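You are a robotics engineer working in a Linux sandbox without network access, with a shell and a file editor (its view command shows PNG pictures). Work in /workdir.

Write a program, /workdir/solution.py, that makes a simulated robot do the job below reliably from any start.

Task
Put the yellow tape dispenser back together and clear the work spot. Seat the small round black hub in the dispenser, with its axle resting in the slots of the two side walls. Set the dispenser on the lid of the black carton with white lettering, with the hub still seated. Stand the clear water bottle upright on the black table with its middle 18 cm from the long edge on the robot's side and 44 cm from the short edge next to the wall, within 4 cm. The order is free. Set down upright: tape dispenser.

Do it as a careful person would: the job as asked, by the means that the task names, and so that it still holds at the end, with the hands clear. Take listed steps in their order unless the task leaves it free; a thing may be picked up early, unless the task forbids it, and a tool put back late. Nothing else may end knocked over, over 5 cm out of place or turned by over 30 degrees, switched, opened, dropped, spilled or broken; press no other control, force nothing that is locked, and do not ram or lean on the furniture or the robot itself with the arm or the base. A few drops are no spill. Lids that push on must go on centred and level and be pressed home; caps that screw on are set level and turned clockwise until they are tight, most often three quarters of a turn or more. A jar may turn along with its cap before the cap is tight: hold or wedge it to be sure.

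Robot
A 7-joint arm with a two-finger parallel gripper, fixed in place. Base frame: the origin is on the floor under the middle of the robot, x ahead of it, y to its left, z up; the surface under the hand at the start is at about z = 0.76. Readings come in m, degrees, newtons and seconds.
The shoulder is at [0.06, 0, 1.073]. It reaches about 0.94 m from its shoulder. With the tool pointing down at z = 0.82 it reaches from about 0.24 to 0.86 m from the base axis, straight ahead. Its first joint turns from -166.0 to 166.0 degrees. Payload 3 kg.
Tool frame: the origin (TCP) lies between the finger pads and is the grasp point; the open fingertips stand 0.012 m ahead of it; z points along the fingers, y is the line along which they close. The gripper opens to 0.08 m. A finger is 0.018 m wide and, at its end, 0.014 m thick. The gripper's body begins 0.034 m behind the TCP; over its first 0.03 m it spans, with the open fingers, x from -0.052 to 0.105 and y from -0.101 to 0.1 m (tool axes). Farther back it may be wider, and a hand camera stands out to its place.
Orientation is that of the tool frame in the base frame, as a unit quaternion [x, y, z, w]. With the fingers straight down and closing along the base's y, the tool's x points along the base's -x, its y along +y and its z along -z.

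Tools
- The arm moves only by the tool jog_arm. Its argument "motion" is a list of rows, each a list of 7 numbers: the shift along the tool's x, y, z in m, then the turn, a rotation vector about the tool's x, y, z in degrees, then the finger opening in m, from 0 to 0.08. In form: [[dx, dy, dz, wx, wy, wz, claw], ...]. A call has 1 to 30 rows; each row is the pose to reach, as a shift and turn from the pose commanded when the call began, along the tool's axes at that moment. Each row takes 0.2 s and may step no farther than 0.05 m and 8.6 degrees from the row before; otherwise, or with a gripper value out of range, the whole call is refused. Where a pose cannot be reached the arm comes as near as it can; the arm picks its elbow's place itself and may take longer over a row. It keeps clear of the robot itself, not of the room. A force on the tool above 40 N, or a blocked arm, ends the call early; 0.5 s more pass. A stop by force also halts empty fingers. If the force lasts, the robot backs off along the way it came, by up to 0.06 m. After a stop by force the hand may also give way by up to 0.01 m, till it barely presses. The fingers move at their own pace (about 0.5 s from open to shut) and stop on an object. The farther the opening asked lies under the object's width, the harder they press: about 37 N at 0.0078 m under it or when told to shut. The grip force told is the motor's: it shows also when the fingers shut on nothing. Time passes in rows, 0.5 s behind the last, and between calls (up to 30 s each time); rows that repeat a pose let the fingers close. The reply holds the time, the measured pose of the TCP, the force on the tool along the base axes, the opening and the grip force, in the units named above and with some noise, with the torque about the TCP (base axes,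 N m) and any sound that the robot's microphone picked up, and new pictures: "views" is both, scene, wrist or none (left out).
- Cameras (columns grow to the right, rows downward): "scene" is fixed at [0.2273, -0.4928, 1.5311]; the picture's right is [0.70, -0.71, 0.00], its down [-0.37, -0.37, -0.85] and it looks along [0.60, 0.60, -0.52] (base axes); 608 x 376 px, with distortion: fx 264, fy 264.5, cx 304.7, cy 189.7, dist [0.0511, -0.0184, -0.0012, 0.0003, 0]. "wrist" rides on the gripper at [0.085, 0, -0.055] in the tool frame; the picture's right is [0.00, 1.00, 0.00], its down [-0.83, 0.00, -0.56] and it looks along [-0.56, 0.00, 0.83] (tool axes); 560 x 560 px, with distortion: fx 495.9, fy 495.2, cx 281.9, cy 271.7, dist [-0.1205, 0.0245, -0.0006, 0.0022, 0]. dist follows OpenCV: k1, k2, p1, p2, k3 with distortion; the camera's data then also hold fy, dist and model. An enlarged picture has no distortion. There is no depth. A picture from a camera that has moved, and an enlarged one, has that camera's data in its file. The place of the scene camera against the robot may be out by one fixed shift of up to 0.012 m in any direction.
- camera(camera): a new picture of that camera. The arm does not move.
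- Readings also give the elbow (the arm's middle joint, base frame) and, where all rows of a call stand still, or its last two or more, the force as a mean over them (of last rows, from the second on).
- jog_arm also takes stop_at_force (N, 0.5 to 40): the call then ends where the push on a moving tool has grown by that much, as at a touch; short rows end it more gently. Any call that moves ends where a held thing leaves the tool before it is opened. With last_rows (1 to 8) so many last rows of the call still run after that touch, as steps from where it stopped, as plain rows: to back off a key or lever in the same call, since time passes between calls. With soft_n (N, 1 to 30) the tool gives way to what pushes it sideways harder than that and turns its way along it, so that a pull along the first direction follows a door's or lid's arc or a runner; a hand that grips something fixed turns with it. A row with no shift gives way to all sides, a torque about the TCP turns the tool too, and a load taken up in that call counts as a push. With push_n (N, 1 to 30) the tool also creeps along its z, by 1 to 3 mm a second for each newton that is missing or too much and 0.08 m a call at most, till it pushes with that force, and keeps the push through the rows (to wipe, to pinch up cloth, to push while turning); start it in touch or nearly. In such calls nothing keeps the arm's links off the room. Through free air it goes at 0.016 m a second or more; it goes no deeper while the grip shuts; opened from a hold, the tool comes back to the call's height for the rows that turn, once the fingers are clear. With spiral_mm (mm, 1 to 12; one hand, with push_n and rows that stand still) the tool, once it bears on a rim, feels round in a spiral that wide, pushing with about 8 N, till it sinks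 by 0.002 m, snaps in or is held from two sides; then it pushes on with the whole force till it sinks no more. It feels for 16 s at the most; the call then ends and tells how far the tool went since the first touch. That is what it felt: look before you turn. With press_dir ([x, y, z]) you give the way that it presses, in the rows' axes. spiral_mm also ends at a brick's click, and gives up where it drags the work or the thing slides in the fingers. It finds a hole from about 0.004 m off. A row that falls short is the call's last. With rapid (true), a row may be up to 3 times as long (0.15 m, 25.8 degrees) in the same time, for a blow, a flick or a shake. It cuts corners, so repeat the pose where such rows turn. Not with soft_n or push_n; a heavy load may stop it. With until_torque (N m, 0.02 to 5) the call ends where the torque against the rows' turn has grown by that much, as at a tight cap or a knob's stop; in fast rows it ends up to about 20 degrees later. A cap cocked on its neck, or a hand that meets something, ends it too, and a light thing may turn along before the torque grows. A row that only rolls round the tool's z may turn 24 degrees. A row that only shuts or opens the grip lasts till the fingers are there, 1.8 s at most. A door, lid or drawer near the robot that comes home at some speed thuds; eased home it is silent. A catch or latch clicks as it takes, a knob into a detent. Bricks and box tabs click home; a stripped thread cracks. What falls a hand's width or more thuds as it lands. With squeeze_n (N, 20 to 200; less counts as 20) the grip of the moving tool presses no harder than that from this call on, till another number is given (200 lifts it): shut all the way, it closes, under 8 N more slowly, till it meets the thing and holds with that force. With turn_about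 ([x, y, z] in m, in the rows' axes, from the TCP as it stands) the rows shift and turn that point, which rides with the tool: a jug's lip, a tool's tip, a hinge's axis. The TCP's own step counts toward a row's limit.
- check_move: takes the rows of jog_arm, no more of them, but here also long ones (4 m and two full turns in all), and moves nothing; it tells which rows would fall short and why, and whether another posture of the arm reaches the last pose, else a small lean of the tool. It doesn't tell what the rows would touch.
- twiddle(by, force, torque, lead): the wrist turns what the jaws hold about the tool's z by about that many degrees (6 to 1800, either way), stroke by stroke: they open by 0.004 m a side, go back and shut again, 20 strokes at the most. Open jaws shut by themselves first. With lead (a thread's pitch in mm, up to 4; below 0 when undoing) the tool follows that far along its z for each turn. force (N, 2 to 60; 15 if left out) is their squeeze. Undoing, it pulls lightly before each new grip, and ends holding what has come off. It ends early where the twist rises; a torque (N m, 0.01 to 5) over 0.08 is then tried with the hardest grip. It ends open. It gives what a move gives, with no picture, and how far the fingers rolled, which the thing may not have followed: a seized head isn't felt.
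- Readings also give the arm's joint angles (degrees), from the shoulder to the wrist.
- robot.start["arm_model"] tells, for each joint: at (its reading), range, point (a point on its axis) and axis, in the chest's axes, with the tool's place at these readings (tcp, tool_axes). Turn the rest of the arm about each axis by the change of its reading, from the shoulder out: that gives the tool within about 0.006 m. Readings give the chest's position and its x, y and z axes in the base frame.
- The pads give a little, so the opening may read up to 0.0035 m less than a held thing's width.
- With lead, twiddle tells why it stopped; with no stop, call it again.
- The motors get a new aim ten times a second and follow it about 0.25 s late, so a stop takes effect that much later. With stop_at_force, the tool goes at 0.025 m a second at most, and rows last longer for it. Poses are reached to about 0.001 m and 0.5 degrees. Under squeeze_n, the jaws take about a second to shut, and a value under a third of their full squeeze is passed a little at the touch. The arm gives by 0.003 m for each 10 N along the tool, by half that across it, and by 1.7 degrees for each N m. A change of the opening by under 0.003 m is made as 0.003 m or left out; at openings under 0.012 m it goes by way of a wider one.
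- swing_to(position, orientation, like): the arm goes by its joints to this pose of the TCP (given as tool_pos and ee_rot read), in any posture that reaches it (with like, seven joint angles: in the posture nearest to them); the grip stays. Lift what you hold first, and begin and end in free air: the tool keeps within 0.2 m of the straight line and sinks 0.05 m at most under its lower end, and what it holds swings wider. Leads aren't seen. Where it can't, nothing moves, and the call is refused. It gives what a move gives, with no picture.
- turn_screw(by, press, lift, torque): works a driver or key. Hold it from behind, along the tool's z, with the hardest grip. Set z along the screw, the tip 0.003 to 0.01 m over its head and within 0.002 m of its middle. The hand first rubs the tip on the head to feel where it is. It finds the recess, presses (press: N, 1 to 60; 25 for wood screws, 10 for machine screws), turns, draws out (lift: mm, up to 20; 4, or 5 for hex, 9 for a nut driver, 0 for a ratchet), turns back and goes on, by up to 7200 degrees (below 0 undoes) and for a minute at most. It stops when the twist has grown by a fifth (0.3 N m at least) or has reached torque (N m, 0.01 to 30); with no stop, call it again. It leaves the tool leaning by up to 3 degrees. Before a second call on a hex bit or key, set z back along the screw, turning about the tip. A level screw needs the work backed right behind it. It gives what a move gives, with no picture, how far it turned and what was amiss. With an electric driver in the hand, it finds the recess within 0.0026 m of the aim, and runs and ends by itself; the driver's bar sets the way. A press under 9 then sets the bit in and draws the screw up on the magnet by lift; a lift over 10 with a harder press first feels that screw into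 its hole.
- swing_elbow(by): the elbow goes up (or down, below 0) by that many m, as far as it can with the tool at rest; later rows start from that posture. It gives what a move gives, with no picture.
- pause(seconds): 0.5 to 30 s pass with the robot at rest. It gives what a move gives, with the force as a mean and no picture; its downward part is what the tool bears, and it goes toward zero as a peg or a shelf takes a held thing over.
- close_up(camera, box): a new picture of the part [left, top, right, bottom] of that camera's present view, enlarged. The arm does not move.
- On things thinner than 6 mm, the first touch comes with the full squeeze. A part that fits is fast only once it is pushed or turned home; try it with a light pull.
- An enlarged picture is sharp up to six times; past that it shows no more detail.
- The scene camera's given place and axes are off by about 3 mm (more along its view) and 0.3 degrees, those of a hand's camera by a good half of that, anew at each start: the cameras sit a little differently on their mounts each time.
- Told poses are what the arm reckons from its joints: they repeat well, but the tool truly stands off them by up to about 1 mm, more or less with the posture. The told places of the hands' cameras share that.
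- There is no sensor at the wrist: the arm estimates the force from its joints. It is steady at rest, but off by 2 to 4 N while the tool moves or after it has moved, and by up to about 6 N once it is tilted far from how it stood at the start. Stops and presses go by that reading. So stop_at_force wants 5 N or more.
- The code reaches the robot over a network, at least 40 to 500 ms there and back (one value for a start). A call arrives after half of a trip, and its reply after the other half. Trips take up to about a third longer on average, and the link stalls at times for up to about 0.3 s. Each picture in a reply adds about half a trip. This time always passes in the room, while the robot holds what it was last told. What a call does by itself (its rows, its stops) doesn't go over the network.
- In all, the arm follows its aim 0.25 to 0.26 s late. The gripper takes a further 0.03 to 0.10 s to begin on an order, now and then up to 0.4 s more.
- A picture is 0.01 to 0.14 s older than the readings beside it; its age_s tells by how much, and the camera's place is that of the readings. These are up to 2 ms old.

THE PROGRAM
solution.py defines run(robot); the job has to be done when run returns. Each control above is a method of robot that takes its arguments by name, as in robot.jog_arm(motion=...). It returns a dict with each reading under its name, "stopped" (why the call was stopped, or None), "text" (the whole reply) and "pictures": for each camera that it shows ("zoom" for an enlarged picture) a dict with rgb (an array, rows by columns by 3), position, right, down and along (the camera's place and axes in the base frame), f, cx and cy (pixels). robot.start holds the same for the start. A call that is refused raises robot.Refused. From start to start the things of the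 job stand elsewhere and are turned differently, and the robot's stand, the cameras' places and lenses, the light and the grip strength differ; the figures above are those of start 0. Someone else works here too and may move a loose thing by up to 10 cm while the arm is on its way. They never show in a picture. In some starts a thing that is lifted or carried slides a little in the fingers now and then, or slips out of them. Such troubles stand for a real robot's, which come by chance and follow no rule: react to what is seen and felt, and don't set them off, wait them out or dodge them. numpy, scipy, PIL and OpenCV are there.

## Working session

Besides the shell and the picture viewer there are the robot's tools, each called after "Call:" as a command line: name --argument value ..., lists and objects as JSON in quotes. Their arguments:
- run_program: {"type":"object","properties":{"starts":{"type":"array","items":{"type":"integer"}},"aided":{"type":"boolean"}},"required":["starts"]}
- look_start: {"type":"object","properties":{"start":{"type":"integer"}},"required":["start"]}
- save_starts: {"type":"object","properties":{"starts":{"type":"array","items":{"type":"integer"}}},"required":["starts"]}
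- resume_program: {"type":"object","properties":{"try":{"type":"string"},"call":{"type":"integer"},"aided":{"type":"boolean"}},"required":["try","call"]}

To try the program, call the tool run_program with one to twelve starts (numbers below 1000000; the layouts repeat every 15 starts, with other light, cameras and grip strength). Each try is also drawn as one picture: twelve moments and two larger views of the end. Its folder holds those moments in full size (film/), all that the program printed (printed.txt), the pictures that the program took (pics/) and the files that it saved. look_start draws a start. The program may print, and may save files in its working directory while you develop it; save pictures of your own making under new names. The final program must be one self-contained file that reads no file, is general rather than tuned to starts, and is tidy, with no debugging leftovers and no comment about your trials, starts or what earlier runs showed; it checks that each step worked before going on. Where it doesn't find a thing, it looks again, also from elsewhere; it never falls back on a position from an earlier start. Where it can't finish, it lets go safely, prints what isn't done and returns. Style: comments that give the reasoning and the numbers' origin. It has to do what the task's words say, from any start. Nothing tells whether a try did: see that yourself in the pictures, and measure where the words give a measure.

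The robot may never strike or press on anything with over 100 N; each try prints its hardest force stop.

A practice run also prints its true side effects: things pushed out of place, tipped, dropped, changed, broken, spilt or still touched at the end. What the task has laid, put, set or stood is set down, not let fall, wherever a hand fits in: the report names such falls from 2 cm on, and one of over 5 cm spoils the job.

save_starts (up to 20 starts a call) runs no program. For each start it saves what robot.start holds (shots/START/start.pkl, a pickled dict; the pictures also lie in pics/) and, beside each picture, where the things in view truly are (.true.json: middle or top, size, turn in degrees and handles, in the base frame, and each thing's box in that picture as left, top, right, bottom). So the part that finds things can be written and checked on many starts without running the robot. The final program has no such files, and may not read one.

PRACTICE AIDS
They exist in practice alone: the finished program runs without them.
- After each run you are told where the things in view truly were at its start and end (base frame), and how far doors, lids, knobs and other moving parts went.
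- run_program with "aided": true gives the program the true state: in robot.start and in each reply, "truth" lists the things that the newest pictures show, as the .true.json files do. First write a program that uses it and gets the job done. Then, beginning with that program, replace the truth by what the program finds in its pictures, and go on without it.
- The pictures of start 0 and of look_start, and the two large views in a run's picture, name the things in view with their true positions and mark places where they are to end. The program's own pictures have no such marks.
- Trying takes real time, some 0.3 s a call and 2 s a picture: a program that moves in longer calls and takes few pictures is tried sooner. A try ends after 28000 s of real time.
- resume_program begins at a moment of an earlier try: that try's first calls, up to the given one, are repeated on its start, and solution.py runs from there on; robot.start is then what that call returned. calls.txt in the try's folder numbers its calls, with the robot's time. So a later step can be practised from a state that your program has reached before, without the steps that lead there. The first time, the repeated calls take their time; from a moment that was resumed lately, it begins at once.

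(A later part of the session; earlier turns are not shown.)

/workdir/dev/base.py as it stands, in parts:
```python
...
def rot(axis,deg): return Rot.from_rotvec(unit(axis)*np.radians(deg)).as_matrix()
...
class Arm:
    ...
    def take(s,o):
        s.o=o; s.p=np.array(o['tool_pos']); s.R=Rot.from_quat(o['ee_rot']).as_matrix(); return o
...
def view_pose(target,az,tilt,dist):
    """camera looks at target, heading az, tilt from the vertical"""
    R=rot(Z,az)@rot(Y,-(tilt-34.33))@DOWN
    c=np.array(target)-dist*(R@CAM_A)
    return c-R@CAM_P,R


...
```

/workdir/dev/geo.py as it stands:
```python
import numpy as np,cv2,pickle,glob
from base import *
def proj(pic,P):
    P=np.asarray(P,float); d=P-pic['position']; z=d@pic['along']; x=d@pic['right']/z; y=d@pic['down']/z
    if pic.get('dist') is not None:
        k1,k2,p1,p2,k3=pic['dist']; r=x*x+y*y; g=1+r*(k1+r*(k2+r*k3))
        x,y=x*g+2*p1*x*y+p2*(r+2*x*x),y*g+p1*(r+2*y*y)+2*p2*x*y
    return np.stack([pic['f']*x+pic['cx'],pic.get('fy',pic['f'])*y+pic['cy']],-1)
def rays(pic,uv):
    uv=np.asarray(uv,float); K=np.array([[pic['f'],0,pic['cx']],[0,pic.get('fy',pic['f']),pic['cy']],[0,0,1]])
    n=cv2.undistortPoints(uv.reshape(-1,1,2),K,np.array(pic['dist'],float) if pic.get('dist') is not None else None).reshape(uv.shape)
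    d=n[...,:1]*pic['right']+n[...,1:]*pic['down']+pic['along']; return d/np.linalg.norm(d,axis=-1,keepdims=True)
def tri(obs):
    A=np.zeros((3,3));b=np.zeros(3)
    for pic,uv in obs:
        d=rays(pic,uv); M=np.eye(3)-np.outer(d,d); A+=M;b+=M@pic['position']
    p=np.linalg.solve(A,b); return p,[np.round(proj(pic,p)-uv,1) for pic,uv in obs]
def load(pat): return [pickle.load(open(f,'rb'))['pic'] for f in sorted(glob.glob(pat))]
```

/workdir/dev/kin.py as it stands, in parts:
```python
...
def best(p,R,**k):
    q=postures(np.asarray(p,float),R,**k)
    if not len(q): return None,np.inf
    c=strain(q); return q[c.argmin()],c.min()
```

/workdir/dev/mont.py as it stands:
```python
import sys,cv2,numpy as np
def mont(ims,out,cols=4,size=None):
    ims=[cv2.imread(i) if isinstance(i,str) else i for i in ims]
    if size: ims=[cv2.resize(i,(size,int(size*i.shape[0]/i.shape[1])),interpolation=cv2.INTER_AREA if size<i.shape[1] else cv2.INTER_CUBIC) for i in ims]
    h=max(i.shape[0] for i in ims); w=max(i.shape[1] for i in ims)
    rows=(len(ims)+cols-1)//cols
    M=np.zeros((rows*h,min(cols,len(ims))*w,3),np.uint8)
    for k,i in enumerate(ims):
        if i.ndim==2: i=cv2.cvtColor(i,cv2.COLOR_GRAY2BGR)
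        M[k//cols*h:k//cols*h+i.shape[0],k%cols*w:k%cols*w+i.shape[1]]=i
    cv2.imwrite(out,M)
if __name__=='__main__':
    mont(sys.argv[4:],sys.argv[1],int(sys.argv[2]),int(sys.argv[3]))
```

View /workdir/v/m.png

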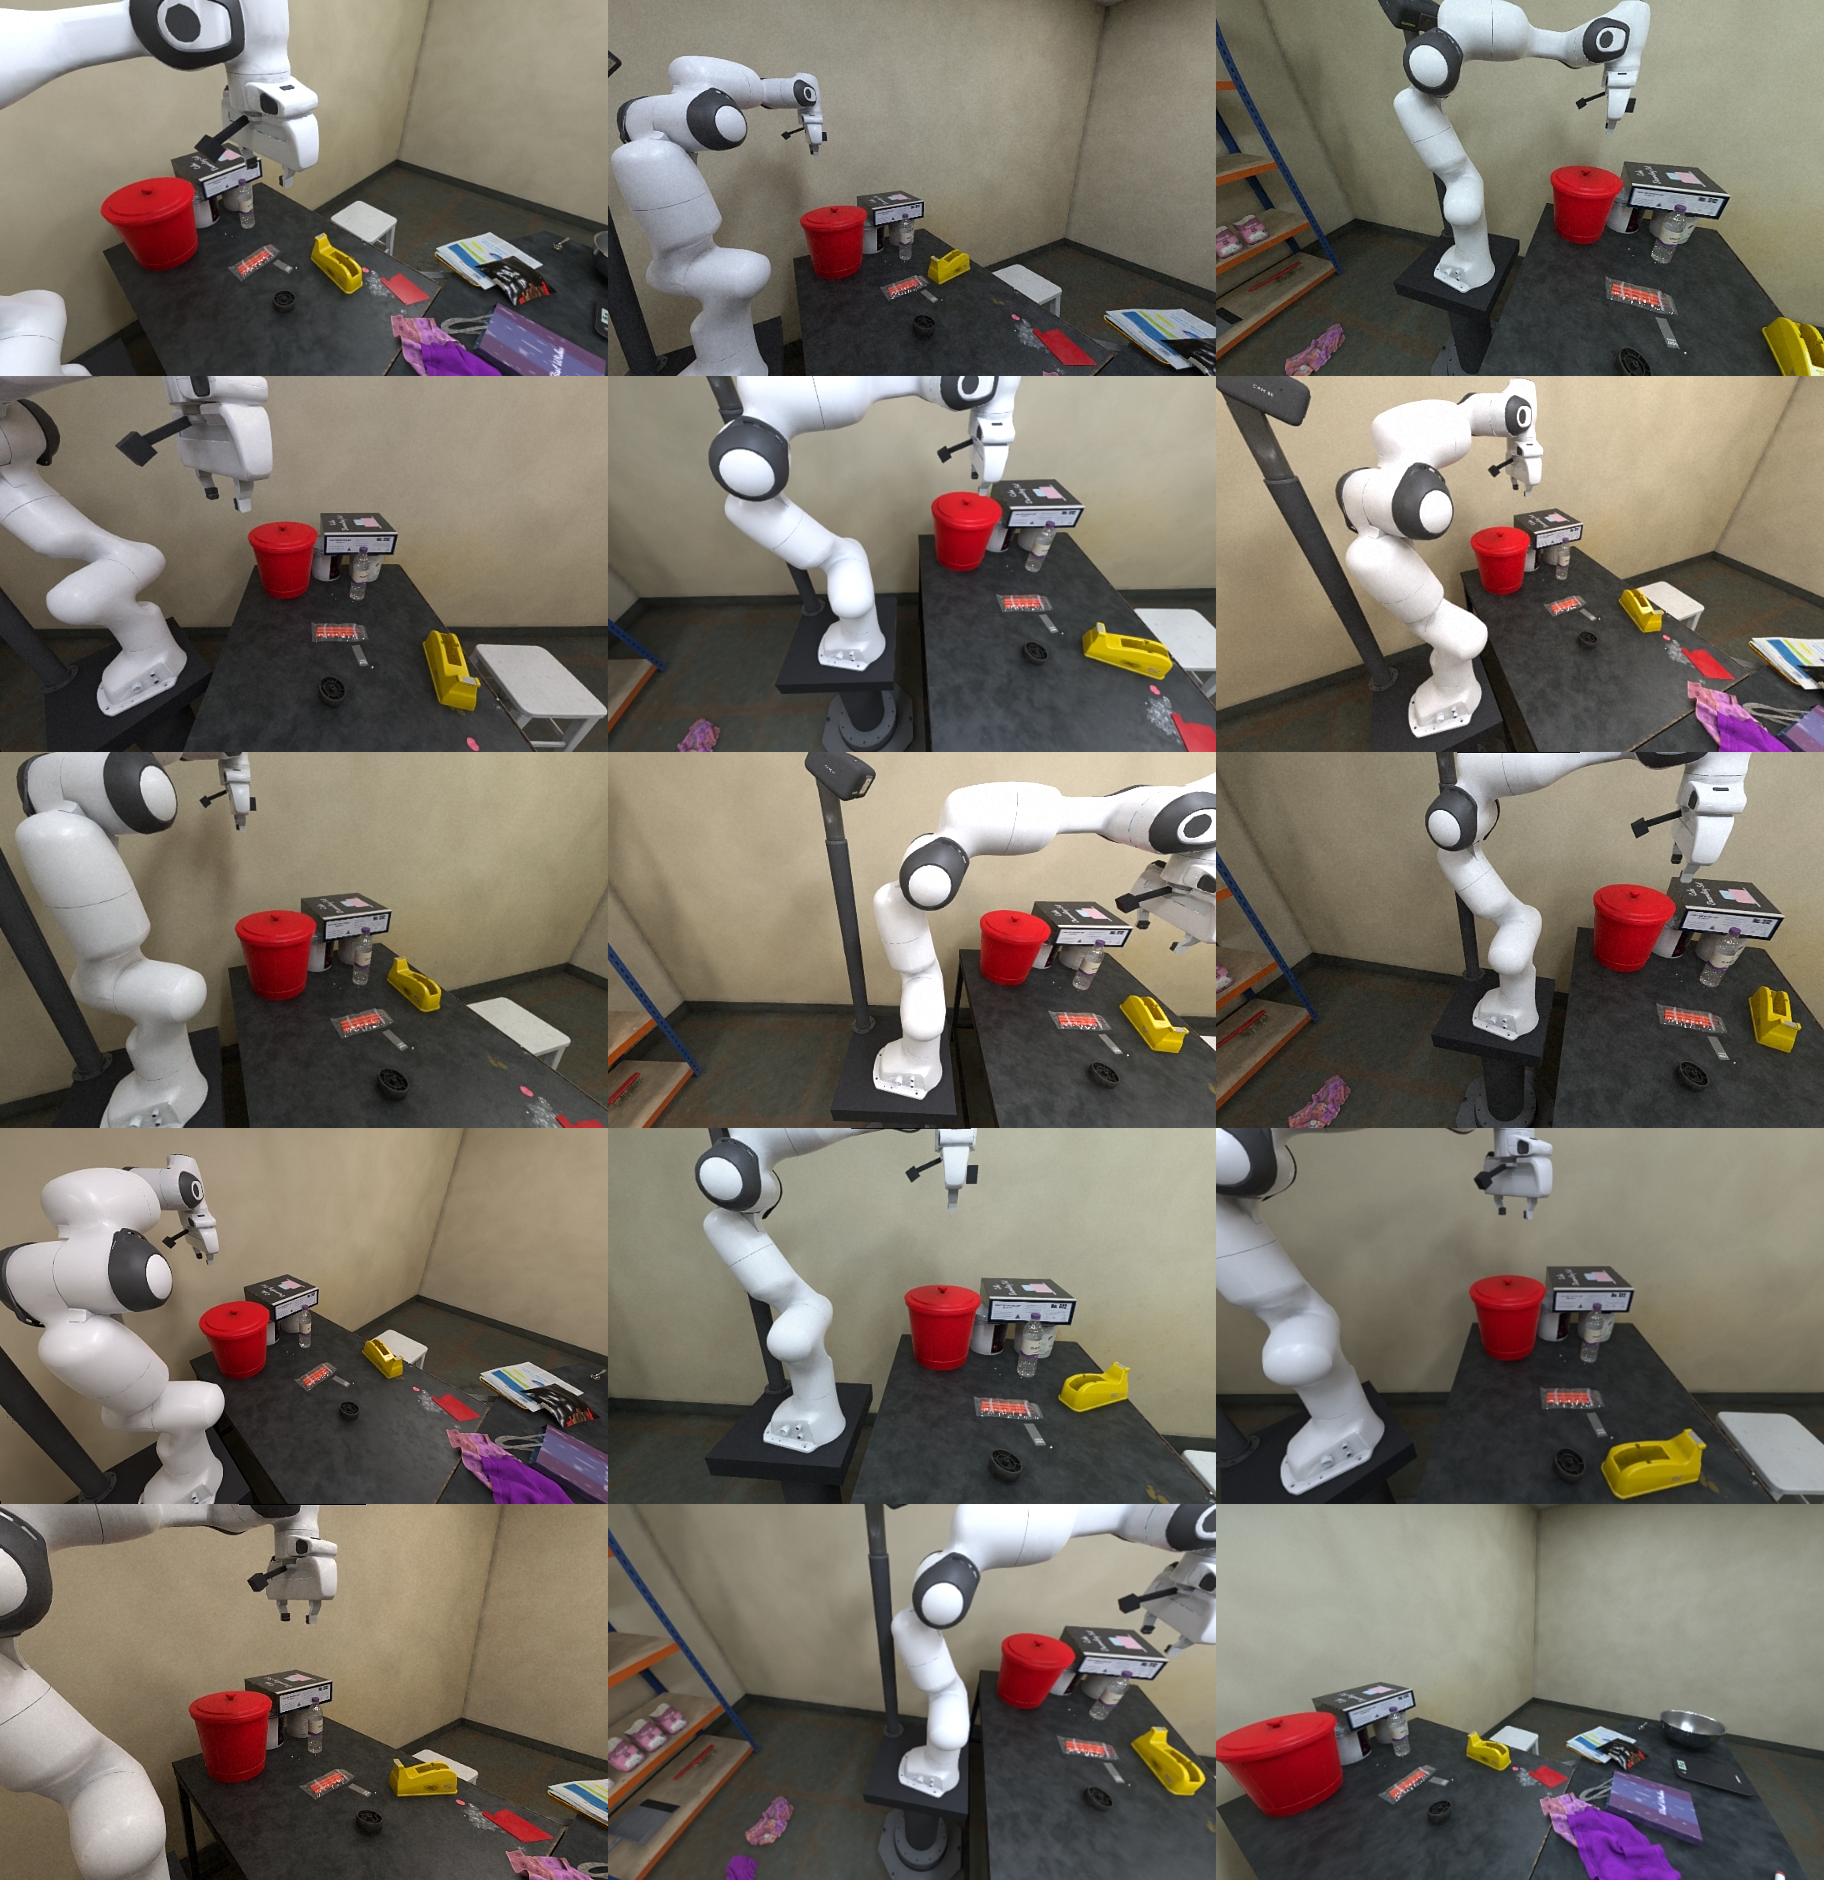

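View /workdir/v/m2.png

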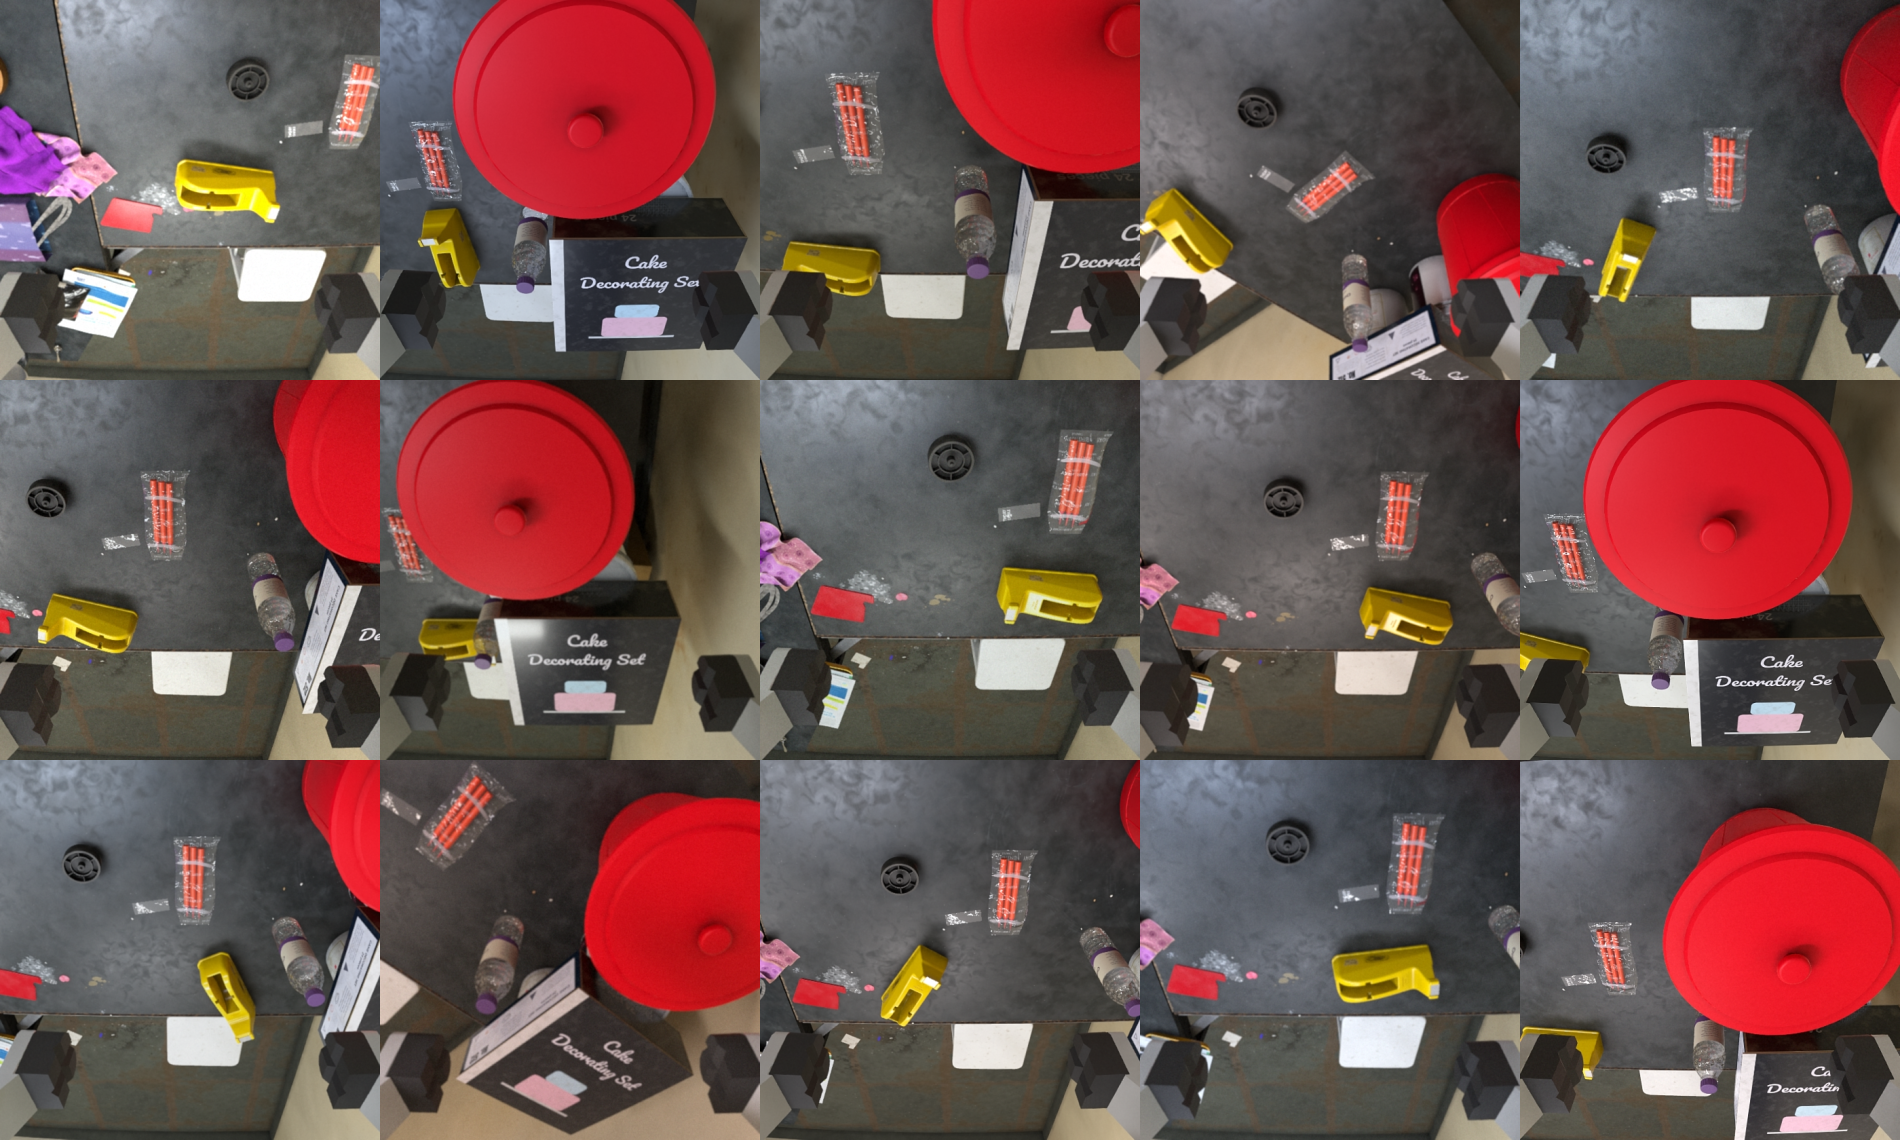

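```bash
cd /workdir && cat > dev/t2.py <<'E'
from geo import *
import json
S={k:pickle.load(open(f'shots/{k}/start.pkl','rb')) for k in range(15)}
for k in range(15):
    T={}
    for c in ('scene','wrist'):
        for t in json.load(open(f'shots/{k}/pics/000_{c}.true.json'))['things']: T[t['name']]=t
    print(k,[(n[:8],t.get('centre',t.get('top'))[:2],t['yaw']) for n,t in T.items()])
sc=lambda k:S[k]['pictures']['scene']
print('pole foot',tri([(sc(4),(812-608,608-376)),(sc(5),(1383-1216,684-376)),(sc(7),(863-608,1025-752)),(sc(8),(1471-1216,975-752)),(sc(10),(780-608,1388-1128))]))
print('pole top',tri([(sc(5),(1262-1216,400-376)),(sc(7),(838-608,772-752))]))
print(S[0]['arm_model'].keys(), S[0]['pictures']['wrist'].keys())
E
python3 dev/t2.py; ls runs/012_start0 runs/012_start0/pics | head -30; head -c 900 runs/012_start0/calls.txt
```

```text
0 [('tape hub', [0.565, -0.065], 120.0), ('tape dis', [0.795, -0.095], 171.0), ('water bo', [0.722, 0.361], 38.0), ('black wo', [0.61, -0.187], 90.0)]
1 [('tape hub', [0.565, -0.115], 120.0), ('dispense', [0.876, 0.103], -83.0), ('tape dis', [0.843, 0.099], -83.0), ('carton t', [0.719, 0.498], 90.0), ('water bo', [0.722, 0.311], 38.0), ('black wo', [0.61, -0.237], 90.0), ('bucket l', [0.406, 0.403], 90.0), ('red buck', [0.406, 0.403], 90.0)]
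runs/012_start0:
00_disp.pkl
01_disp.pkl
02_disp.pkl
03_disp.pkl
04_disp.pkl
05_disp.pkl
06_disp.pkl
07_disp.pkl
08_disp.pkl
09_disp.pkl
10_disp.pkl
11_disp.pkl
12_disp.pkl
13_disp.pkl
14_disp.pkl
15_disp.pkl
16_disp.pkl
17_disp.pkl
18_disp.pkl
19_disp.pkl
20_disp.pkl
21_disp.pkl
22_disp.pkl
23_disp.pkl
24_hub.pkl
25_hub.pkl
26_hub.pkl
27_hub.pkl
28_hub.pkl
1 2.5 s swing_to
2 3.6 s jog_arm
3 4.4 s jog_arm
4 5.3 s jog_arm
5 7.1 s jog_arm
6 8.6 s jog_arm
7 10.6 s jog_arm
8 11.7 s pause
9 11.9 s camera
10 15.8 s jog_arm
11 16.9 s pause
12 17.0 s camera
13 18.1 s jog_arm
14 20.4 s jog_arm
15 21.6 s pause
16 21.7 s camera
17 23.5 s jog_arm
18 24.8 s jog_arm
19 26.4 s jog_arm
20 31.0 s swing_to
21 32.2 s jog_arm
22 32.4 s camera
23 33.7 s jog_arm
24 36.3 s swing_to
25 37.6 s jog_arm
26 37.8 s camera
27 39.1 s jog_arm
28 44.5 s swing_to
29 45.7 s jog_arm
30 45.8 s camera
31 47.1 s jog_arm
32 49.4 s swing_to
33 50.7 s jog_arm
34 50.8 s camera
35 52.1 s jog_arm
36 54.7 s swing_to
37 56.0 s jog_arm
38 56.1 s camera
39 57.4 s jog_arm
40 59.3 s swing_to
41 60.5 s jog_arm
42 60.7 s camera
43 62.0 s jog_arm
44 63.9 s swing_to
45 65.1 s jog_arm
46 65.2 s camera
47 66.5 s jog_arm
48 68.5 s swing_to
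49 69.9 s jog_arm
50 70.0 s camera
51 71.3 s jog_arm
52 73Traceback (most recent call last):
  File "/workdir/dev/t2.py", line 8, in <module>
    print(k,[(n[:8],t.get('centre',t.get('top'))[:2],t['yaw']) for n,t in T.items()])
                                                     ~^^^^^^^
KeyError: 'yaw'
```

```bash
cd /workdir && sed -i "s/t\['yaw'\]) for n,t in T.items()/t.get('yaw')) for n,t in T.items() if n in ('tape hub','tape dispenser','water bottle','black work table')/" dev/t2.py && python3 dev/t2.py; ls runs/012_start0/pics | head -5; cat runs/012_start0/pics/009_wrist.json; ls runs/012_start0 | tail -8
```

```text
0 [('tape hub', [0.565, -0.065], 120.0), ('tape dis', [0.795, -0.095], 171.0), ('water bo', [0.722, 0.361], 38.0), ('black wo', [0.61, -0.187], 90.0)]
1 [('tape hub', [0.565, -0.115], 120.0), ('tape dis', [0.843, 0.099], -83.0), ('water bo', [0.722, 0.311], 38.0), ('black wo', [0.61, -0.237], 90.0)]
2 [('tape hub', [0.565, -0.165], 120.0), ('tape dis', [0.948, -0.049], -7.0), ('water bo', [0.722, 0.261], 38.0)]
3 [('tape hub', [0.354, -0.445], 75.0), ('tape dis', [0.648, -0.637], -58.0), ('water bo', [0.765, -0.255], -7.0), ('black wo', [0.299, -0.564], 45.0)]
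4 [('tape hub', [0.615, -0.065], 120.0), ('tape dis', [0.891, -0.069], -114.0), ('water bo', [0.772, 0.361], 38.0), ('black wo', [0.66, -0.187], 90.0)]
5 [('tape hub', [0.565, -0.015], 120.0), ('tape dis', [0.876, 0.024], -16.0), ('water bo', [0.722, 0.411], 38.0), ('black wo', [0.61, -0.137], 90.0)]
6 [('tape hub', [0.565, -0.165], 120.0), ('tape dis', [0.873, 0.135], -180.0), ('water bo', [0.722, 0.261], 38.0)]
7 [('tape hub', [0.615, -0.015], 120.0), ('tape dis', [0.894, 0.193], -5.0), ('water bo', [0.772, 0.411], 38.0), ('black wo', [0.66, -0.137], 90.0)]
8 [('tape hub', [0.565, -0.115], 120.0), ('tape dis', [0.85, 0.151], -13.0), ('water bo', [0.722, 0.311], 38.0), ('black wo', [0.61, -0.237], 90.0)]
9 [('tape hub', [0.565, -0.165], 120.0), ('tape dis', [0.909, -0.08], -19.0), ('water bo', [0.722, 0.261], 38.0), ('black wo', [0.61, -0.287], 90.0)]
10 [('tape hub', [0.565, -0.115], 120.0), ('tape dis', [0.896, 0.192], 115.0), ('water bo', [0.722, 0.311], 38.0), ('black wo', [0.61, -0.237], 90.0)]
11 [('tape hub', [0.389, -0.481], 75.0), ('tape dis', [0.521, -0.618], 57.0), ('water bo', [0.801, -0.291], -7.0)]
12 [('tape hub', [0.615, -0.065], 120.0), ('tape dis', [0.898, -0.059], -123.0), ('water bo', [0.772, 0.361], 38.0), ('black wo', [0.66, -0.187], 90.0)]
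13 [('tape hub', [0.565, -0.015], 120.0), ('tape dis', [0.843, 0.169], -172.0), ('water bo', [0.722, 0.411], 38.0), ('black wo', [0.61, -0.137], 90.0)]
14 [('tape hub', [0.565, -0.015], 120.0), ('tape dis', [0.877, 0.022], 176.0), ('water bo', [0.722, 0.411], 38.0), ('black wo', [0.61, -0.137], 90.0)]
pole foot (array([-0.17595197,  0.18586954,  0.71178945]), [array([-1.,  2.]), array([-0.4, -2.7]), array([-0.6, -0.3]), array([2.5, 0.5]), array([-1.6,  0.4])])
pole top (array([ 0.00621362, -0.32922087,  1.5339805 ]), [array([-5.8, -2.7]), array([3.2, 2.2])])
dict_keys(['at', 'range', 'point', 'axis', 'slides', 'tcp', 'tool_axes']) dict_keys(['position', 'right', 'down', 'along', 'f', 'cx', 'cy', 'fy', 'dist', 'model', 'age_s', 'rgb'])
028_wrist.json
028_wrist.png
033_wrist.json
033_wrist.png
038_wrist.json
32_hub.pkl
33_hub.pkl
calls.txt
film
film.png
pics
printed.txt
solution.pycat: runs/012_start0/pics/009_wrist.json: No such file or directory
```

```bash
cd /workdir && cat > dev/ex2.py <<'E'

def run(robot):
    a=Arm(robot); T={}
    def shot(cam='wrist'):
        o=robot.camera(camera=cam)
        for t in o['truth']: T[t['name']]=t
    def sw(p,R):
        q,c=best(p,R)
        try: a.take(robot.swing_to(position=[float(x) for x in p],orientation=[float(x) for x in Rot.from_matrix(R).as_quat()],like=[float(x) for x in q]))
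        except Exception as e: print('ref',e)
    az=[70,35,0,-35,-70]
    for z in az:
        p,R=view_pose(rot(Z,z)@[0.56,0,0.76]+[0.06,0,0],z,22,0.72); sw(p,R); shot()
    shot('scene')
    print(a.o['joint angles'])
    h=np.array(T['tape hub']['centre']); yaw=T['tape hub']['yaw']-120; A=rot(Z,yaw)
    P=lambda x,y,z:A@np.array([x-0.565,y+0.065,0])+[h[0],h[1],z]
    d=np.array(T['tape dispenser']['centre']); z=np.degrees(np.arctan2(d[1],d[0]-.06))
    sw(*view_pose(h,yaw,20,0.3)); shot()
    sw(*view_pose(d,z,40,0.4)); shot()
    sw(*view_pose(P(0.72,0.5,1.03),yaw+45,40,0.52)); shot()
    sw(*view_pose(P(0.225,0.55,0.76),yaw+90,15,0.6)); shot()
    pickle.dump(T,open('T.pkl','wb'))
E
cat dev/base.py dev/kin.py dev/ex2.py > solution.py; python3 - <<'E'
import sys; sys.path.insert(0,'dev')
from base import *; from kin import *
for z in (70,0,-70):
    p,R=view_pose(rot(Z,z)@[0.56,0,0.76]+[0.06,0,0],z,22,0.72); print(p,best(p,R))
print(best(*view_pose([0.72,0.5,1.03],45,40,0.52)),view_pose([0.72,0.5,1.03],45,40,0.52)[0],best(*view_pose([0.225,0.55,0.76],90,15,0.6)),view_pose([0.225,0.55,0.76],90,15,0.6)[0])
E
```

```text
[0.18365868 0.33974942 1.35568023] (array([ 7.00000000e+01, -1.99154592e+01,  5.57668537e-15,  9.50108801e+01,
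        1.96574072e-15,  1.17234579e+02,  0.00000000e+00]), np.float64(9.11578160367618e-33))
[0.42155378 0.         1.35568023] (array([ -0.        , -19.91545918,  -0.        ,  95.01088013,
         0.        , 117.23457906,   0.        ]), np.float64(0.0))
[ 0.18365868 -0.33974942  1.35568023] (array([-7.00000000e+01, -1.99154592e+01, -5.57668537e-15,  9.50108801e+01,
       -1.96574072e-15,  1.17234579e+02,  0.00000000e+00]), np.float64(9.11578160367618e-33))
(array([ 32.33251889,  13.1847485 ,   1.46432593,  55.30191901,
         0.8021316 , 105.95463275, -11.        ]), np.float64(0.0006750590838087809)) [0.54729211 0.32729211 1.38199805] (array([ 42.38803934,   0.69311527,  30.76290679,  87.61790732,
        -6.22844644, 110.24532678, -18.        ]), np.float64(0.26766611376682453)) [0.225      0.45669059 1.25951465]
```

Call:
run_program --starts '[15,16,17,18,19,20,21,22]' --aided true

```text
start 15: the program ran to its end; ended at 23 s after 19 calls; force stops 0; side effects: none; picture: runs/013_start15/film.png
truly, at the start (base frame, m): tape hub middle [0.565, -0.065, 0.781], turned 120.0 degrees; dispenser hub seat top [0.79, -0.128, 0.796], turned 171.0 degrees; tape dispenser middle [0.795, -0.095, 0.811], turned 171.0 degrees; carton top top [0.719, 0.548, 1.034], turned 90.0 degrees; water bottle middle [0.722, 0.361, 0.878], turned 38.0 degrees; black work table top [0.61, -0.187, 0.76], turned 90.0 degrees; bucket lid middle [0.406, 0.453, 1.038], turned 90.0 degrees
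truly, at the end (base frame, m): tape hub middle [0.565, -0.065, 0.781], turned 120.0 degrees; tape dispenser middle [0.795, -0.095, 0.811], turned 171.0 degrees; carton top top [0.719, 0.548, 1.034], turned 90.0 degrees; water bottle middle [0.722, 0.361, 0.878], turned 38.0 degrees; black work table top [0.61, -0.187, 0.76], turned 90.0 degrees; bucket lid middle [0.406, 0.453, 1.038], turned 90.0 degrees; red bucket middle [0.406, 0.453, 0.888], turned 90.0 degrees
truly, parts that move: carton lid turns from 0 (shut) to 115 (open) degrees: -0 at the start, -0 to -0 on the way, -0 at the end
[-71.5, -19.8, 1.0, 94.9, 0.4, 117.5, -0.7]

start 16: the program ran to its end; ended at 21 s after 19 calls; force stops 0; side effects: none; picture: runs/013_start16/film.png
truly, at the start (base frame, m): tape hub middle [0.565, -0.115, 0.781], turned 120.0 degrees; dispenser hub seat top [0.876, 0.103, 0.796], turned -83.0 degrees; tape dispenser middle [0.843, 0.099, 0.811], turned -83.0 degrees; carton top top [0.719, 0.498, 1.034], turned 90.0 degrees; water bottle middle [0.722, 0.311, 0.878], turned 38.0 degrees; black work table top [0.61, -0.237, 0.76], turned 90.0 degrees
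truly, at the end (base frame, m): tape hub middle [0.565, -0.115, 0.781], turned 120.0 degrees; tape dispenser middle [0.843, 0.099, 0.811], turned -83.0 degrees; carton top top [0.719, 0.498, 1.034], turned 90.0 degrees; water bottle middle [0.722, 0.311, 0.878], turned 38.0 degrees; black work table top [0.61, -0.237, 0.76], turned 90.0 degrees; bucket lid middle [0.406, 0.403, 1.038], turned 90.0 degrees; red bucket middle [0.406, 0.403, 0.888], turned 90.0 degrees
truly, parts that move: carton lid turns from 0 (shut) to 115 (open) degrees: -0 at the start, -0 to -0 on the way, -0 at the end
[-71.1, -19.8, 0.7, 94.9, 0.4, 117.3, -0.5]

start 17: the program ran to its end; ended at 19 s after 19 calls; force stops 0; side effects: none; picture: runs/013_start17/film.png
truly, at the start (base frame, m): tape hub middle [0.565, -0.165, 0.781], turned 120.0 degrees; dispenser hub seat top [0.952, -0.016, 0.796], turned -7.0 degrees; tape dispenser middle [0.948, -0.049, 0.811], turned -7.0 degrees; carton top top [0.719, 0.448, 1.034], turned 90.0 degrees; water bottle middle [0.722, 0.261, 0.878], turned 38.0 degrees; black work table top [0.61, -0.287, 0.76], turned 90.0 degrees; bucket lid middle [0.406, 0.353, 1.038], turned 90.0 degrees
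truly, at the end (base frame, m): tape hub middle [0.565, -0.165, 0.781], turned 120.0 degrees; tape dispenser middle [0.948, -0.049, 0.811], turned -7.0 degrees; carton top top [0.719, 0.448, 1.034], turned 90.0 degrees; water bottle middle [0.722, 0.261, 0.878], turned 38.0 degrees; black work table top [0.61, -0.287, 0.76], turned 90.0 degrees; bucket lid middle [0.406, 0.353, 1.038], turned 90.0 degrees; red bucket middle [0.406, 0.353, 0.888], turned 90.0 degrees
truly, parts that move: carton lid turns from 0 (shut) to 115 (open) degrees: -0 at the start, -0 to -0 on the way, -0 at the end
[-71.3, -19.9, 0.8, 95.1, 0.4, 117.3, -0.5]

start 18: the program ran to its end; ended at 30 s after 19 calls; force stops 0; side effects: none; picture: runs/013_start18/film.png
truly, at the start (base frame, m): tape hub middle [0.354, -0.445, 0.781], turned 75.0 degrees; dispenser hub seat top [0.676, -0.62, 0.796], turned -58.0 degrees; tape dispenser middle [0.648, -0.637, 0.811], turned -58.0 degrees; carton top top [0.896, -0.121, 1.034], turned 45.0 degrees; water bottle middle [0.765, -0.255, 0.878], turned -7.0 degrees; black work table top [0.299, -0.564, 0.76], turned 45.0 degrees
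truly, at the end (base frame, m): tape hub middle [0.354, -0.445, 0.781], turned 75.0 degrees; dispenser hub seat top [0.676, -0.62, 0.796], turned -58.0 degrees; tape dispenser middle [0.648, -0.637, 0.811], turned -58.0 degrees; carton top top [0.896, -0.121, 1.034], turned 45.0 degrees; water bottle middle [0.765, -0.255, 0.878], turned -7.0 degrees; bucket lid middle [0.607, 0.033, 1.038], turned 45.0 degrees; red bucket middle [0.607, 0.033, 0.888], turned 45.0 degrees
truly, parts that move: carton lid turns from 0 (shut) to 115 (open) degrees: -0 at the start, -0 to -0 on the way, -0 at the end
[-71.7, -19.8, 1.1, 94.9, 0.5, 117.4, -0.5]

start 19: the program ran to its end; ended at 18 s after 18 calls; force stops 0; side effects: none; picture: runs/013_start19/film.png
truly, at the start (base frame, m): tape hub middle [0.615, -0.065, 0.781], turned 120.0 degrees; dispenser hub seat top [0.921, -0.083, 0.796], turned -114.0 degrees; tape dispenser middle [0.891, -0.069, 0.811], turned -114.0 degrees; carton top top [0.769, 0.548, 1.034], turned 90.0 degrees; water bottle middle [0.772, 0.361, 0.878], turned 38.0 degrees; black work table top [0.66, -0.187, 0.76], turned 90.0 degrees
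truly, at the end (base frame, m): tape hub middle [0.615, -0.065, 0.781], turned 120.0 degrees; dispenser hub seat top [0.921, -0.083, 0.796], turned -114.0 degrees; tape dispenser middle [0.891, -0.069, 0.811], turned -114.0 degrees; carton top top [0.769, 0.548, 1.034], turned 90.0 degrees; water bottle middle [0.772, 0.361, 0.878], turned 38.0 degrees; black work table top [0.66, -0.187, 0.76], turned 90.0 degrees; bucket lid middle [0.456, 0.453, 1.038], turned 90.0 degrees; red bucket middle [0.456, 0.453, 0.888], turned 90.0 degrees
[-71.5, -20.0, 0.9, 95.1, 0.4, 117.1, -0.5]
ref 'NoneType' object is not iterable

start 20: the program ran to its end; ended at 28 s after 18 calls; force stops 0; side effects: none; picture: runs/013_start20/film.png
truly, at the start (base frame, m): tape hub middle [0.565, -0.015, 0.781], turned 120.0 degrees; tape dispenser middle [0.876, 0.024, 0.811], turned -16.0 degrees; carton top top [0.719, 0.598, 1.034], turned 90.0 degrees; water bottle middle [0.722, 0.411, 0.878], turned 38.0 degrees; black work table top [0.61, -0.137, 0.76], turned 90.0 degrees
truly, at the end (base frame, m): tape hub middle [0.565, -0.015, 0.781], turned 120.0 degrees; tape dispenser middle [0.876, 0.024, 0.811], turned -16.0 degrees; carton top top [0.719, 0.598, 1.034], turned 90.0 degrees; water bottle middle [0.722, 0.411, 0.878], turned 38.0 degrees; black work table top [0.61, -0.137, 0.76], turned 90.0 degrees; bucket lid middle [0.406, 0.503, 1.038], turned 90.0 degrees; red bucket middle [0.406, 0.503, 0.888], turned 90.0 degrees
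[-71.4, -19.8, 0.9, 94.9, 0.4, 117.4, -0.4]
ref 'NoneType' object is not iterable

start 21: the program ran to its end; ended at 24 s after 19 calls; force stops 0; side effects: none; picture: runs/013_start21/film.png
truly, at the start (base frame, m): tape hub middle [0.565, -0.165, 0.781], turned 120.0 degrees; dispenser hub seat top [0.873, 0.102, 0.796], turned -180.0 degrees; tape dispenser middle [0.873, 0.135, 0.811], turned -180.0 degrees; carton top top [0.719, 0.448, 1.034], turned 90.0 degrees; water bottle middle [0.722, 0.261, 0.878], turned 38.0 degrees; black work table top [0.61, -0.287, 0.76], turned 90.0 degrees; bucket lid middle [0.406, 0.353, 1.038], turned 90.0 degrees
truly, at the end (base frame, m): tape hub middle [0.565, -0.165, 0.781], turned 120.0 degrees; dispenser hub seat top [0.873, 0.102, 0.796], turned -180.0 degrees; tape dispenser middle [0.873, 0.135, 0.811], turned -180.0 degrees; carton top top [0.719, 0.448, 1.034], turned 90.0 degrees; water bottle middle [0.722, 0.261, 0.878], turned 38.0 degrees; black work table top [0.61, -0.287, 0.76], turned 90.0 degrees; bucket lid middle [0.406, 0.353, 1.038], turned 90.0 degrees; red bucket middle [0.406, 0.353, 0.888], turned 90.0 degrees
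truly, parts that move: carton lid turns from 0 (shut) to 115 (open) degrees: -0 at the start, -0 to -0 on the way, -0 at the end
[-71.8, -20.0, 1.3, 95.1, 0.4, 117.1, -0.7]

start 22: the program ran to its end; ended at 18 s after 18 calls; force stops 0; side effects: none; picture: runs/013_start22/film.png
truly, at the start (base frame, m): tape hub middle [0.615, -0.015, 0.781], turned 120.0 degrees; dispenser hub seat top [0.897, 0.226, 0.796], turned -5.0 degrees; tape dispenser middle [0.894, 0.193, 0.811], turned -5.0 degrees; carton top top [0.769, 0.598, 1.034], turned 90.0 degrees; water bottle middle [0.772, 0.411, 0.878], turned 38.0 degrees; black work table top [0.66, -0.137, 0.76], turned 90.0 degrees; bucket lid middle [0.456, 0.503, 1.038], turned 90.0 degrees; bottle cap middle [0.772, 0.411, 0.991], turned 38.0 degrees
truly, at the end (base frame, m): tape hub middle [0.615, -0.015, 0.781], turned 120.0 degrees; tape dispenser middle [0.894, 0.193, 0.811], turned -5.0 degrees; carton top top [0.769, 0.598, 1.034], turned 90.0 degrees; water bottle middle [0.772, 0.411, 0.878], turned 38.0 degrees; black work table top [0.66, -0.137, 0.76], turned 90.0 degrees; bucket lid middle [0.456, 0.503, 1.038], turned 90.0 degrees; red bucket middle [0.456, 0.503, 0.888], turned 90.0 degrees
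truly, parts that move: carton lid turns from 0 (shut) to 115 (open) degrees: -0 at the start, -0 to -0 on the way, -0 at the end
[-71.5, -20.0, 1.1, 95.0, 0.2, 117.3, -0.6]
ref 'NoneType' object is not iterable
```

```bash
cd /workdir && ls runs/013_start15/pics | tr '\n' ' '; cat runs/013_start15/pics/002_wrist.json; cat >> dev/geo.py <<'E'
import json,os
def pic_of(png):
    d=json.load(open(png[:-4]+'.json')); d={k:(np.array(v,float) if isinstance(v,list) else v) for k,v in d.items()}
    d['rgb']=cv2.imread(png)[...,::-1].copy(); d['file']=png; return d
def pics_of(run,kind='wrist'): return [pic_of(f) for f in sorted(glob.glob(f'{run}/pics/*_{kind}.png'))]
E
python3 dev/mont.py v/m.png 5 380 runs/013_start15/pics/*wrist.png runs/013_start18/pics/*wrist.png
```

```text
000_scene.json 000_scene.png 000_wrist.json 000_wrist.png 002_wrist.json 002_wrist.png 004_wrist.json 004_wrist.png 007_wrist.json 007_wrist.png 009_wrist.json 009_wrist.png 011_wrist.json 011_wrist.png 013_scene.json 013_scene.png 015_wrist.json 015_wrist.png 017_wrist.json 017_wrist.png 020_wrist.json 020_wrist.png 022_wrist.json 022_wrist.png {"position": [0.1593, 0.2727, 1.429], "right": [-0.9401, 0.3407, -0.0023], "down": [0.3156, 0.8732, 0.3714], "along": [0.1286, 0.3485, -0.9285], "f": 495.9, "cx": 281.9, "cy": 271.7, "fy": 495.2, "dist": [-0.1205, 0.0245, -0.0006, 0.0022, 0], "model": "radial", "age_s": 0.106}
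```

View /workdir/v/m.png

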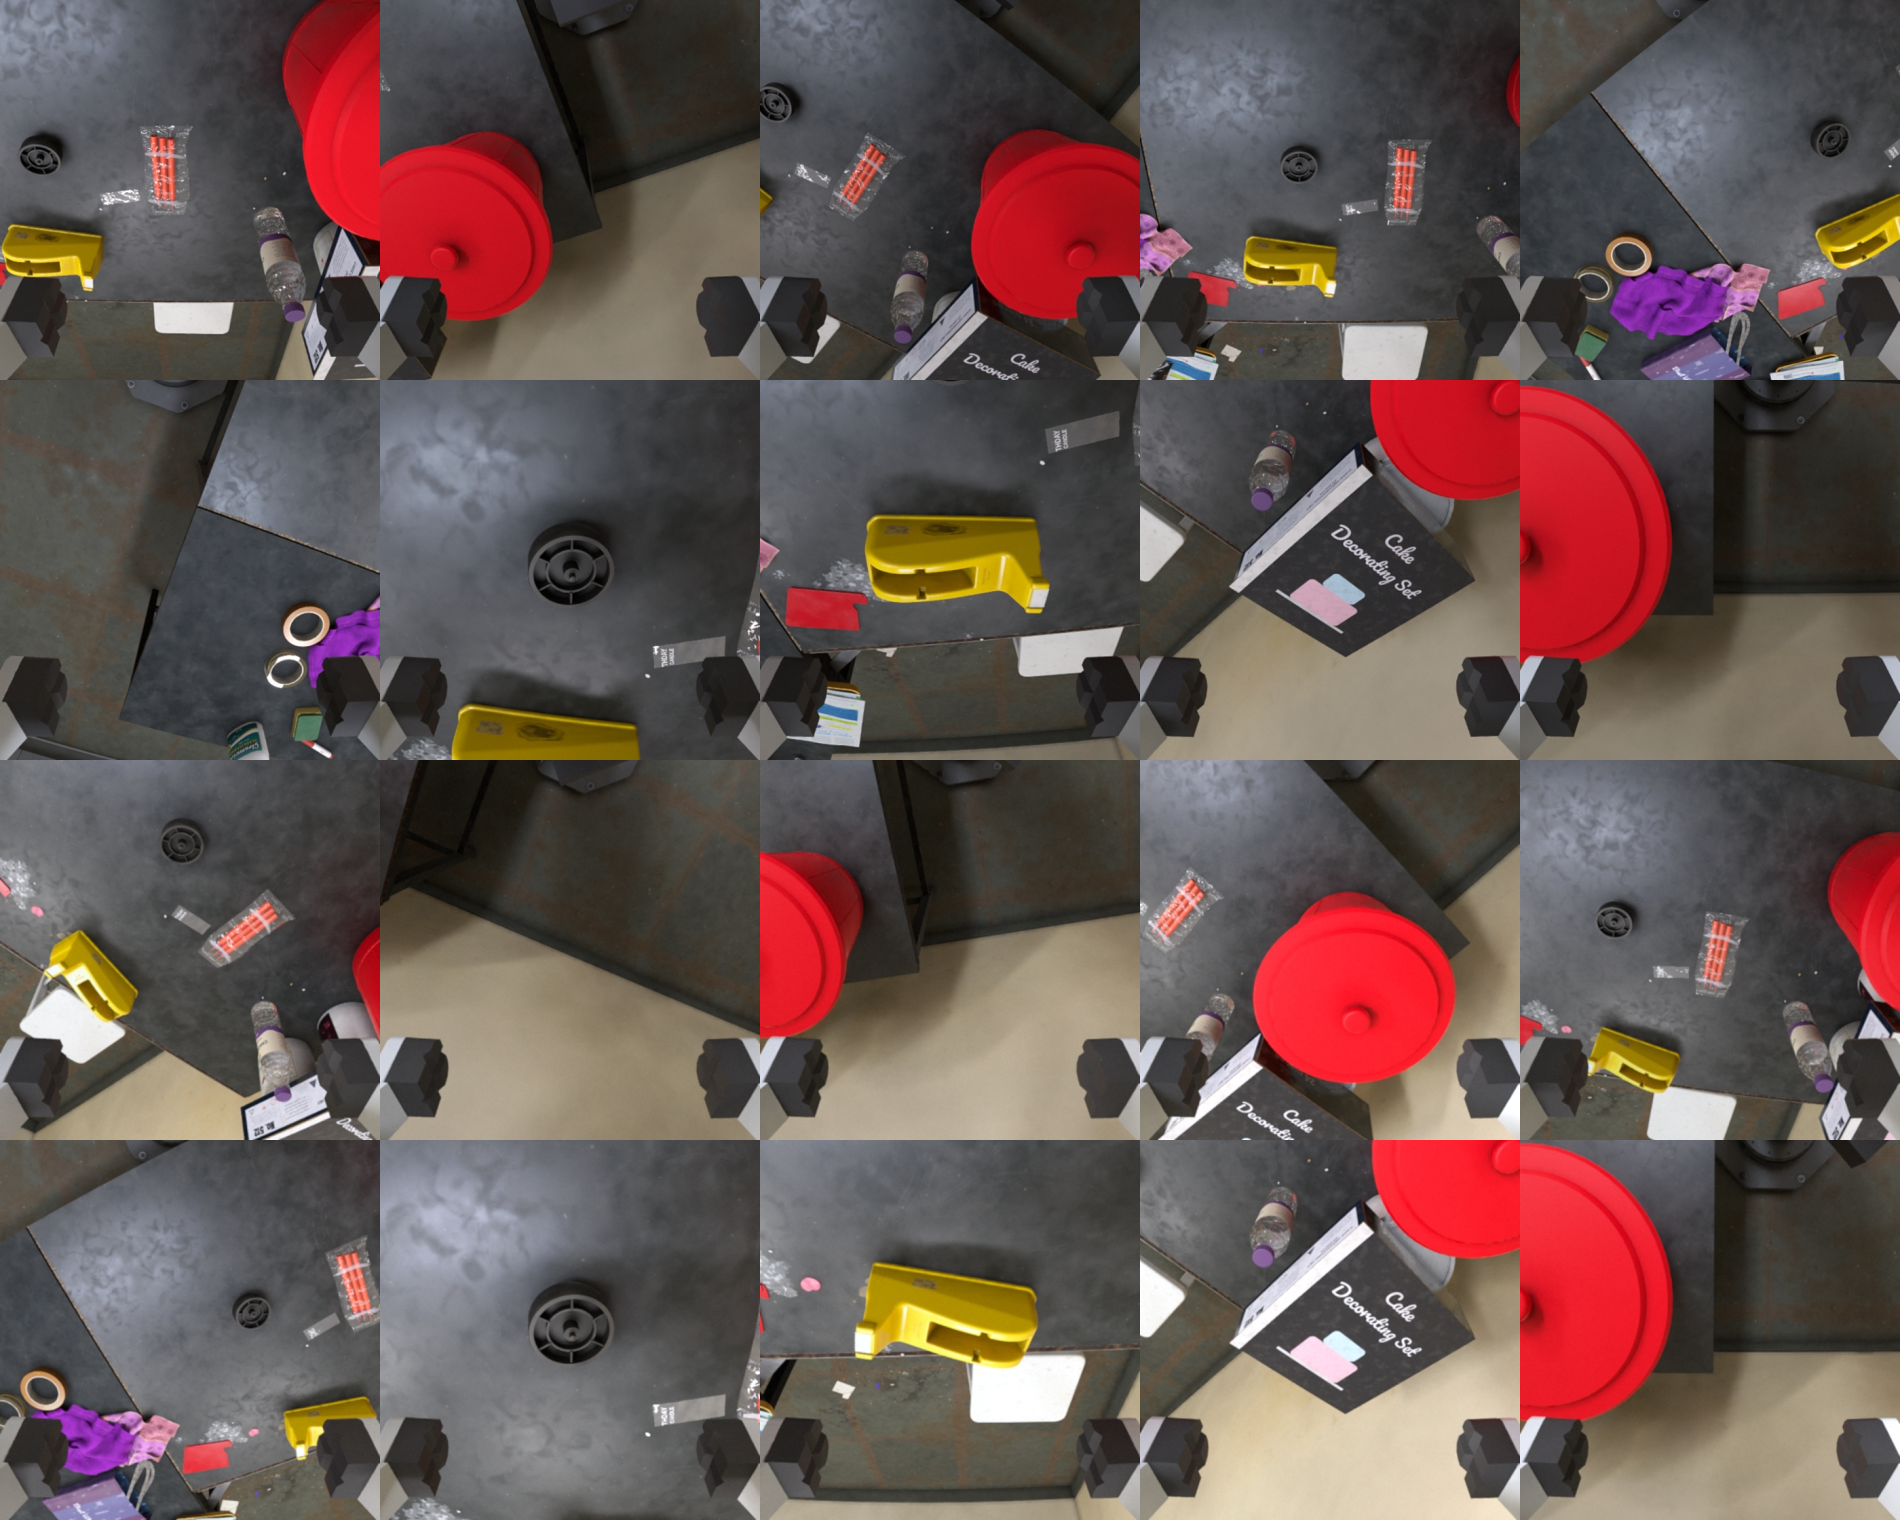

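```bash
cd /workdir && cat > dev/t2.py <<'E'
from geo import *
from mont import mont
res=0.004; xs=np.arange(-0.1,1.2,res); ys=np.arange(-1.0,0.9,res); G=np.stack(np.broadcast_arrays(xs[:,None],ys[None],0.76),-1)
def ortho(pic,G):
    d=G-pic['position']; z=d@pic['along']; uv=proj(pic,G).astype(np.float32)
    ok=(z>0.05)&(np.hypot(d@pic['right'],d@pic['down'])<0.95*z)&(uv>1).all(-1)&(uv<558).all(-1)
    ok&=~((uv[...,1]>385)&(np.abs(uv[...,0]-280)>150))
    return cv2.remap(cv2.GaussianBlur(pic['rgb'],(0,0),1.0),uv[...,0],uv[...,1],cv2.INTER_LINEAR).astype(np.float32),ok
ims=[];ims2=[]
for s in (15,16,17,18,19,20,21,22):
    P=pics_of(f'runs/013_start{s}')[1:6]; O=[ortho(p,G) for p in P]
    W=np.array([o[1] for o in O],float); I=np.array([o[0] for o in O]); M=(I*W[...,None]).sum(0)/(W.sum(0)[...,None]+1e-9)
    c=np.log(I[...,2]+5)-np.log((I[...,0]+I[...,1])/2+5); c=np.where(W>0,c,-1).max(0)
    ims.append(M[::-1,::-1,::-1].astype(np.uint8)); ims2.append(np.clip(128+c*400,0,255).astype(np.uint8)[::-1,::-1])
mont(ims[:4]+ims2[:4]+ims[4:]+ims2[4:],'v/m.png',4)
E
python3 dev/t2.py
```

```text
(no output)
```

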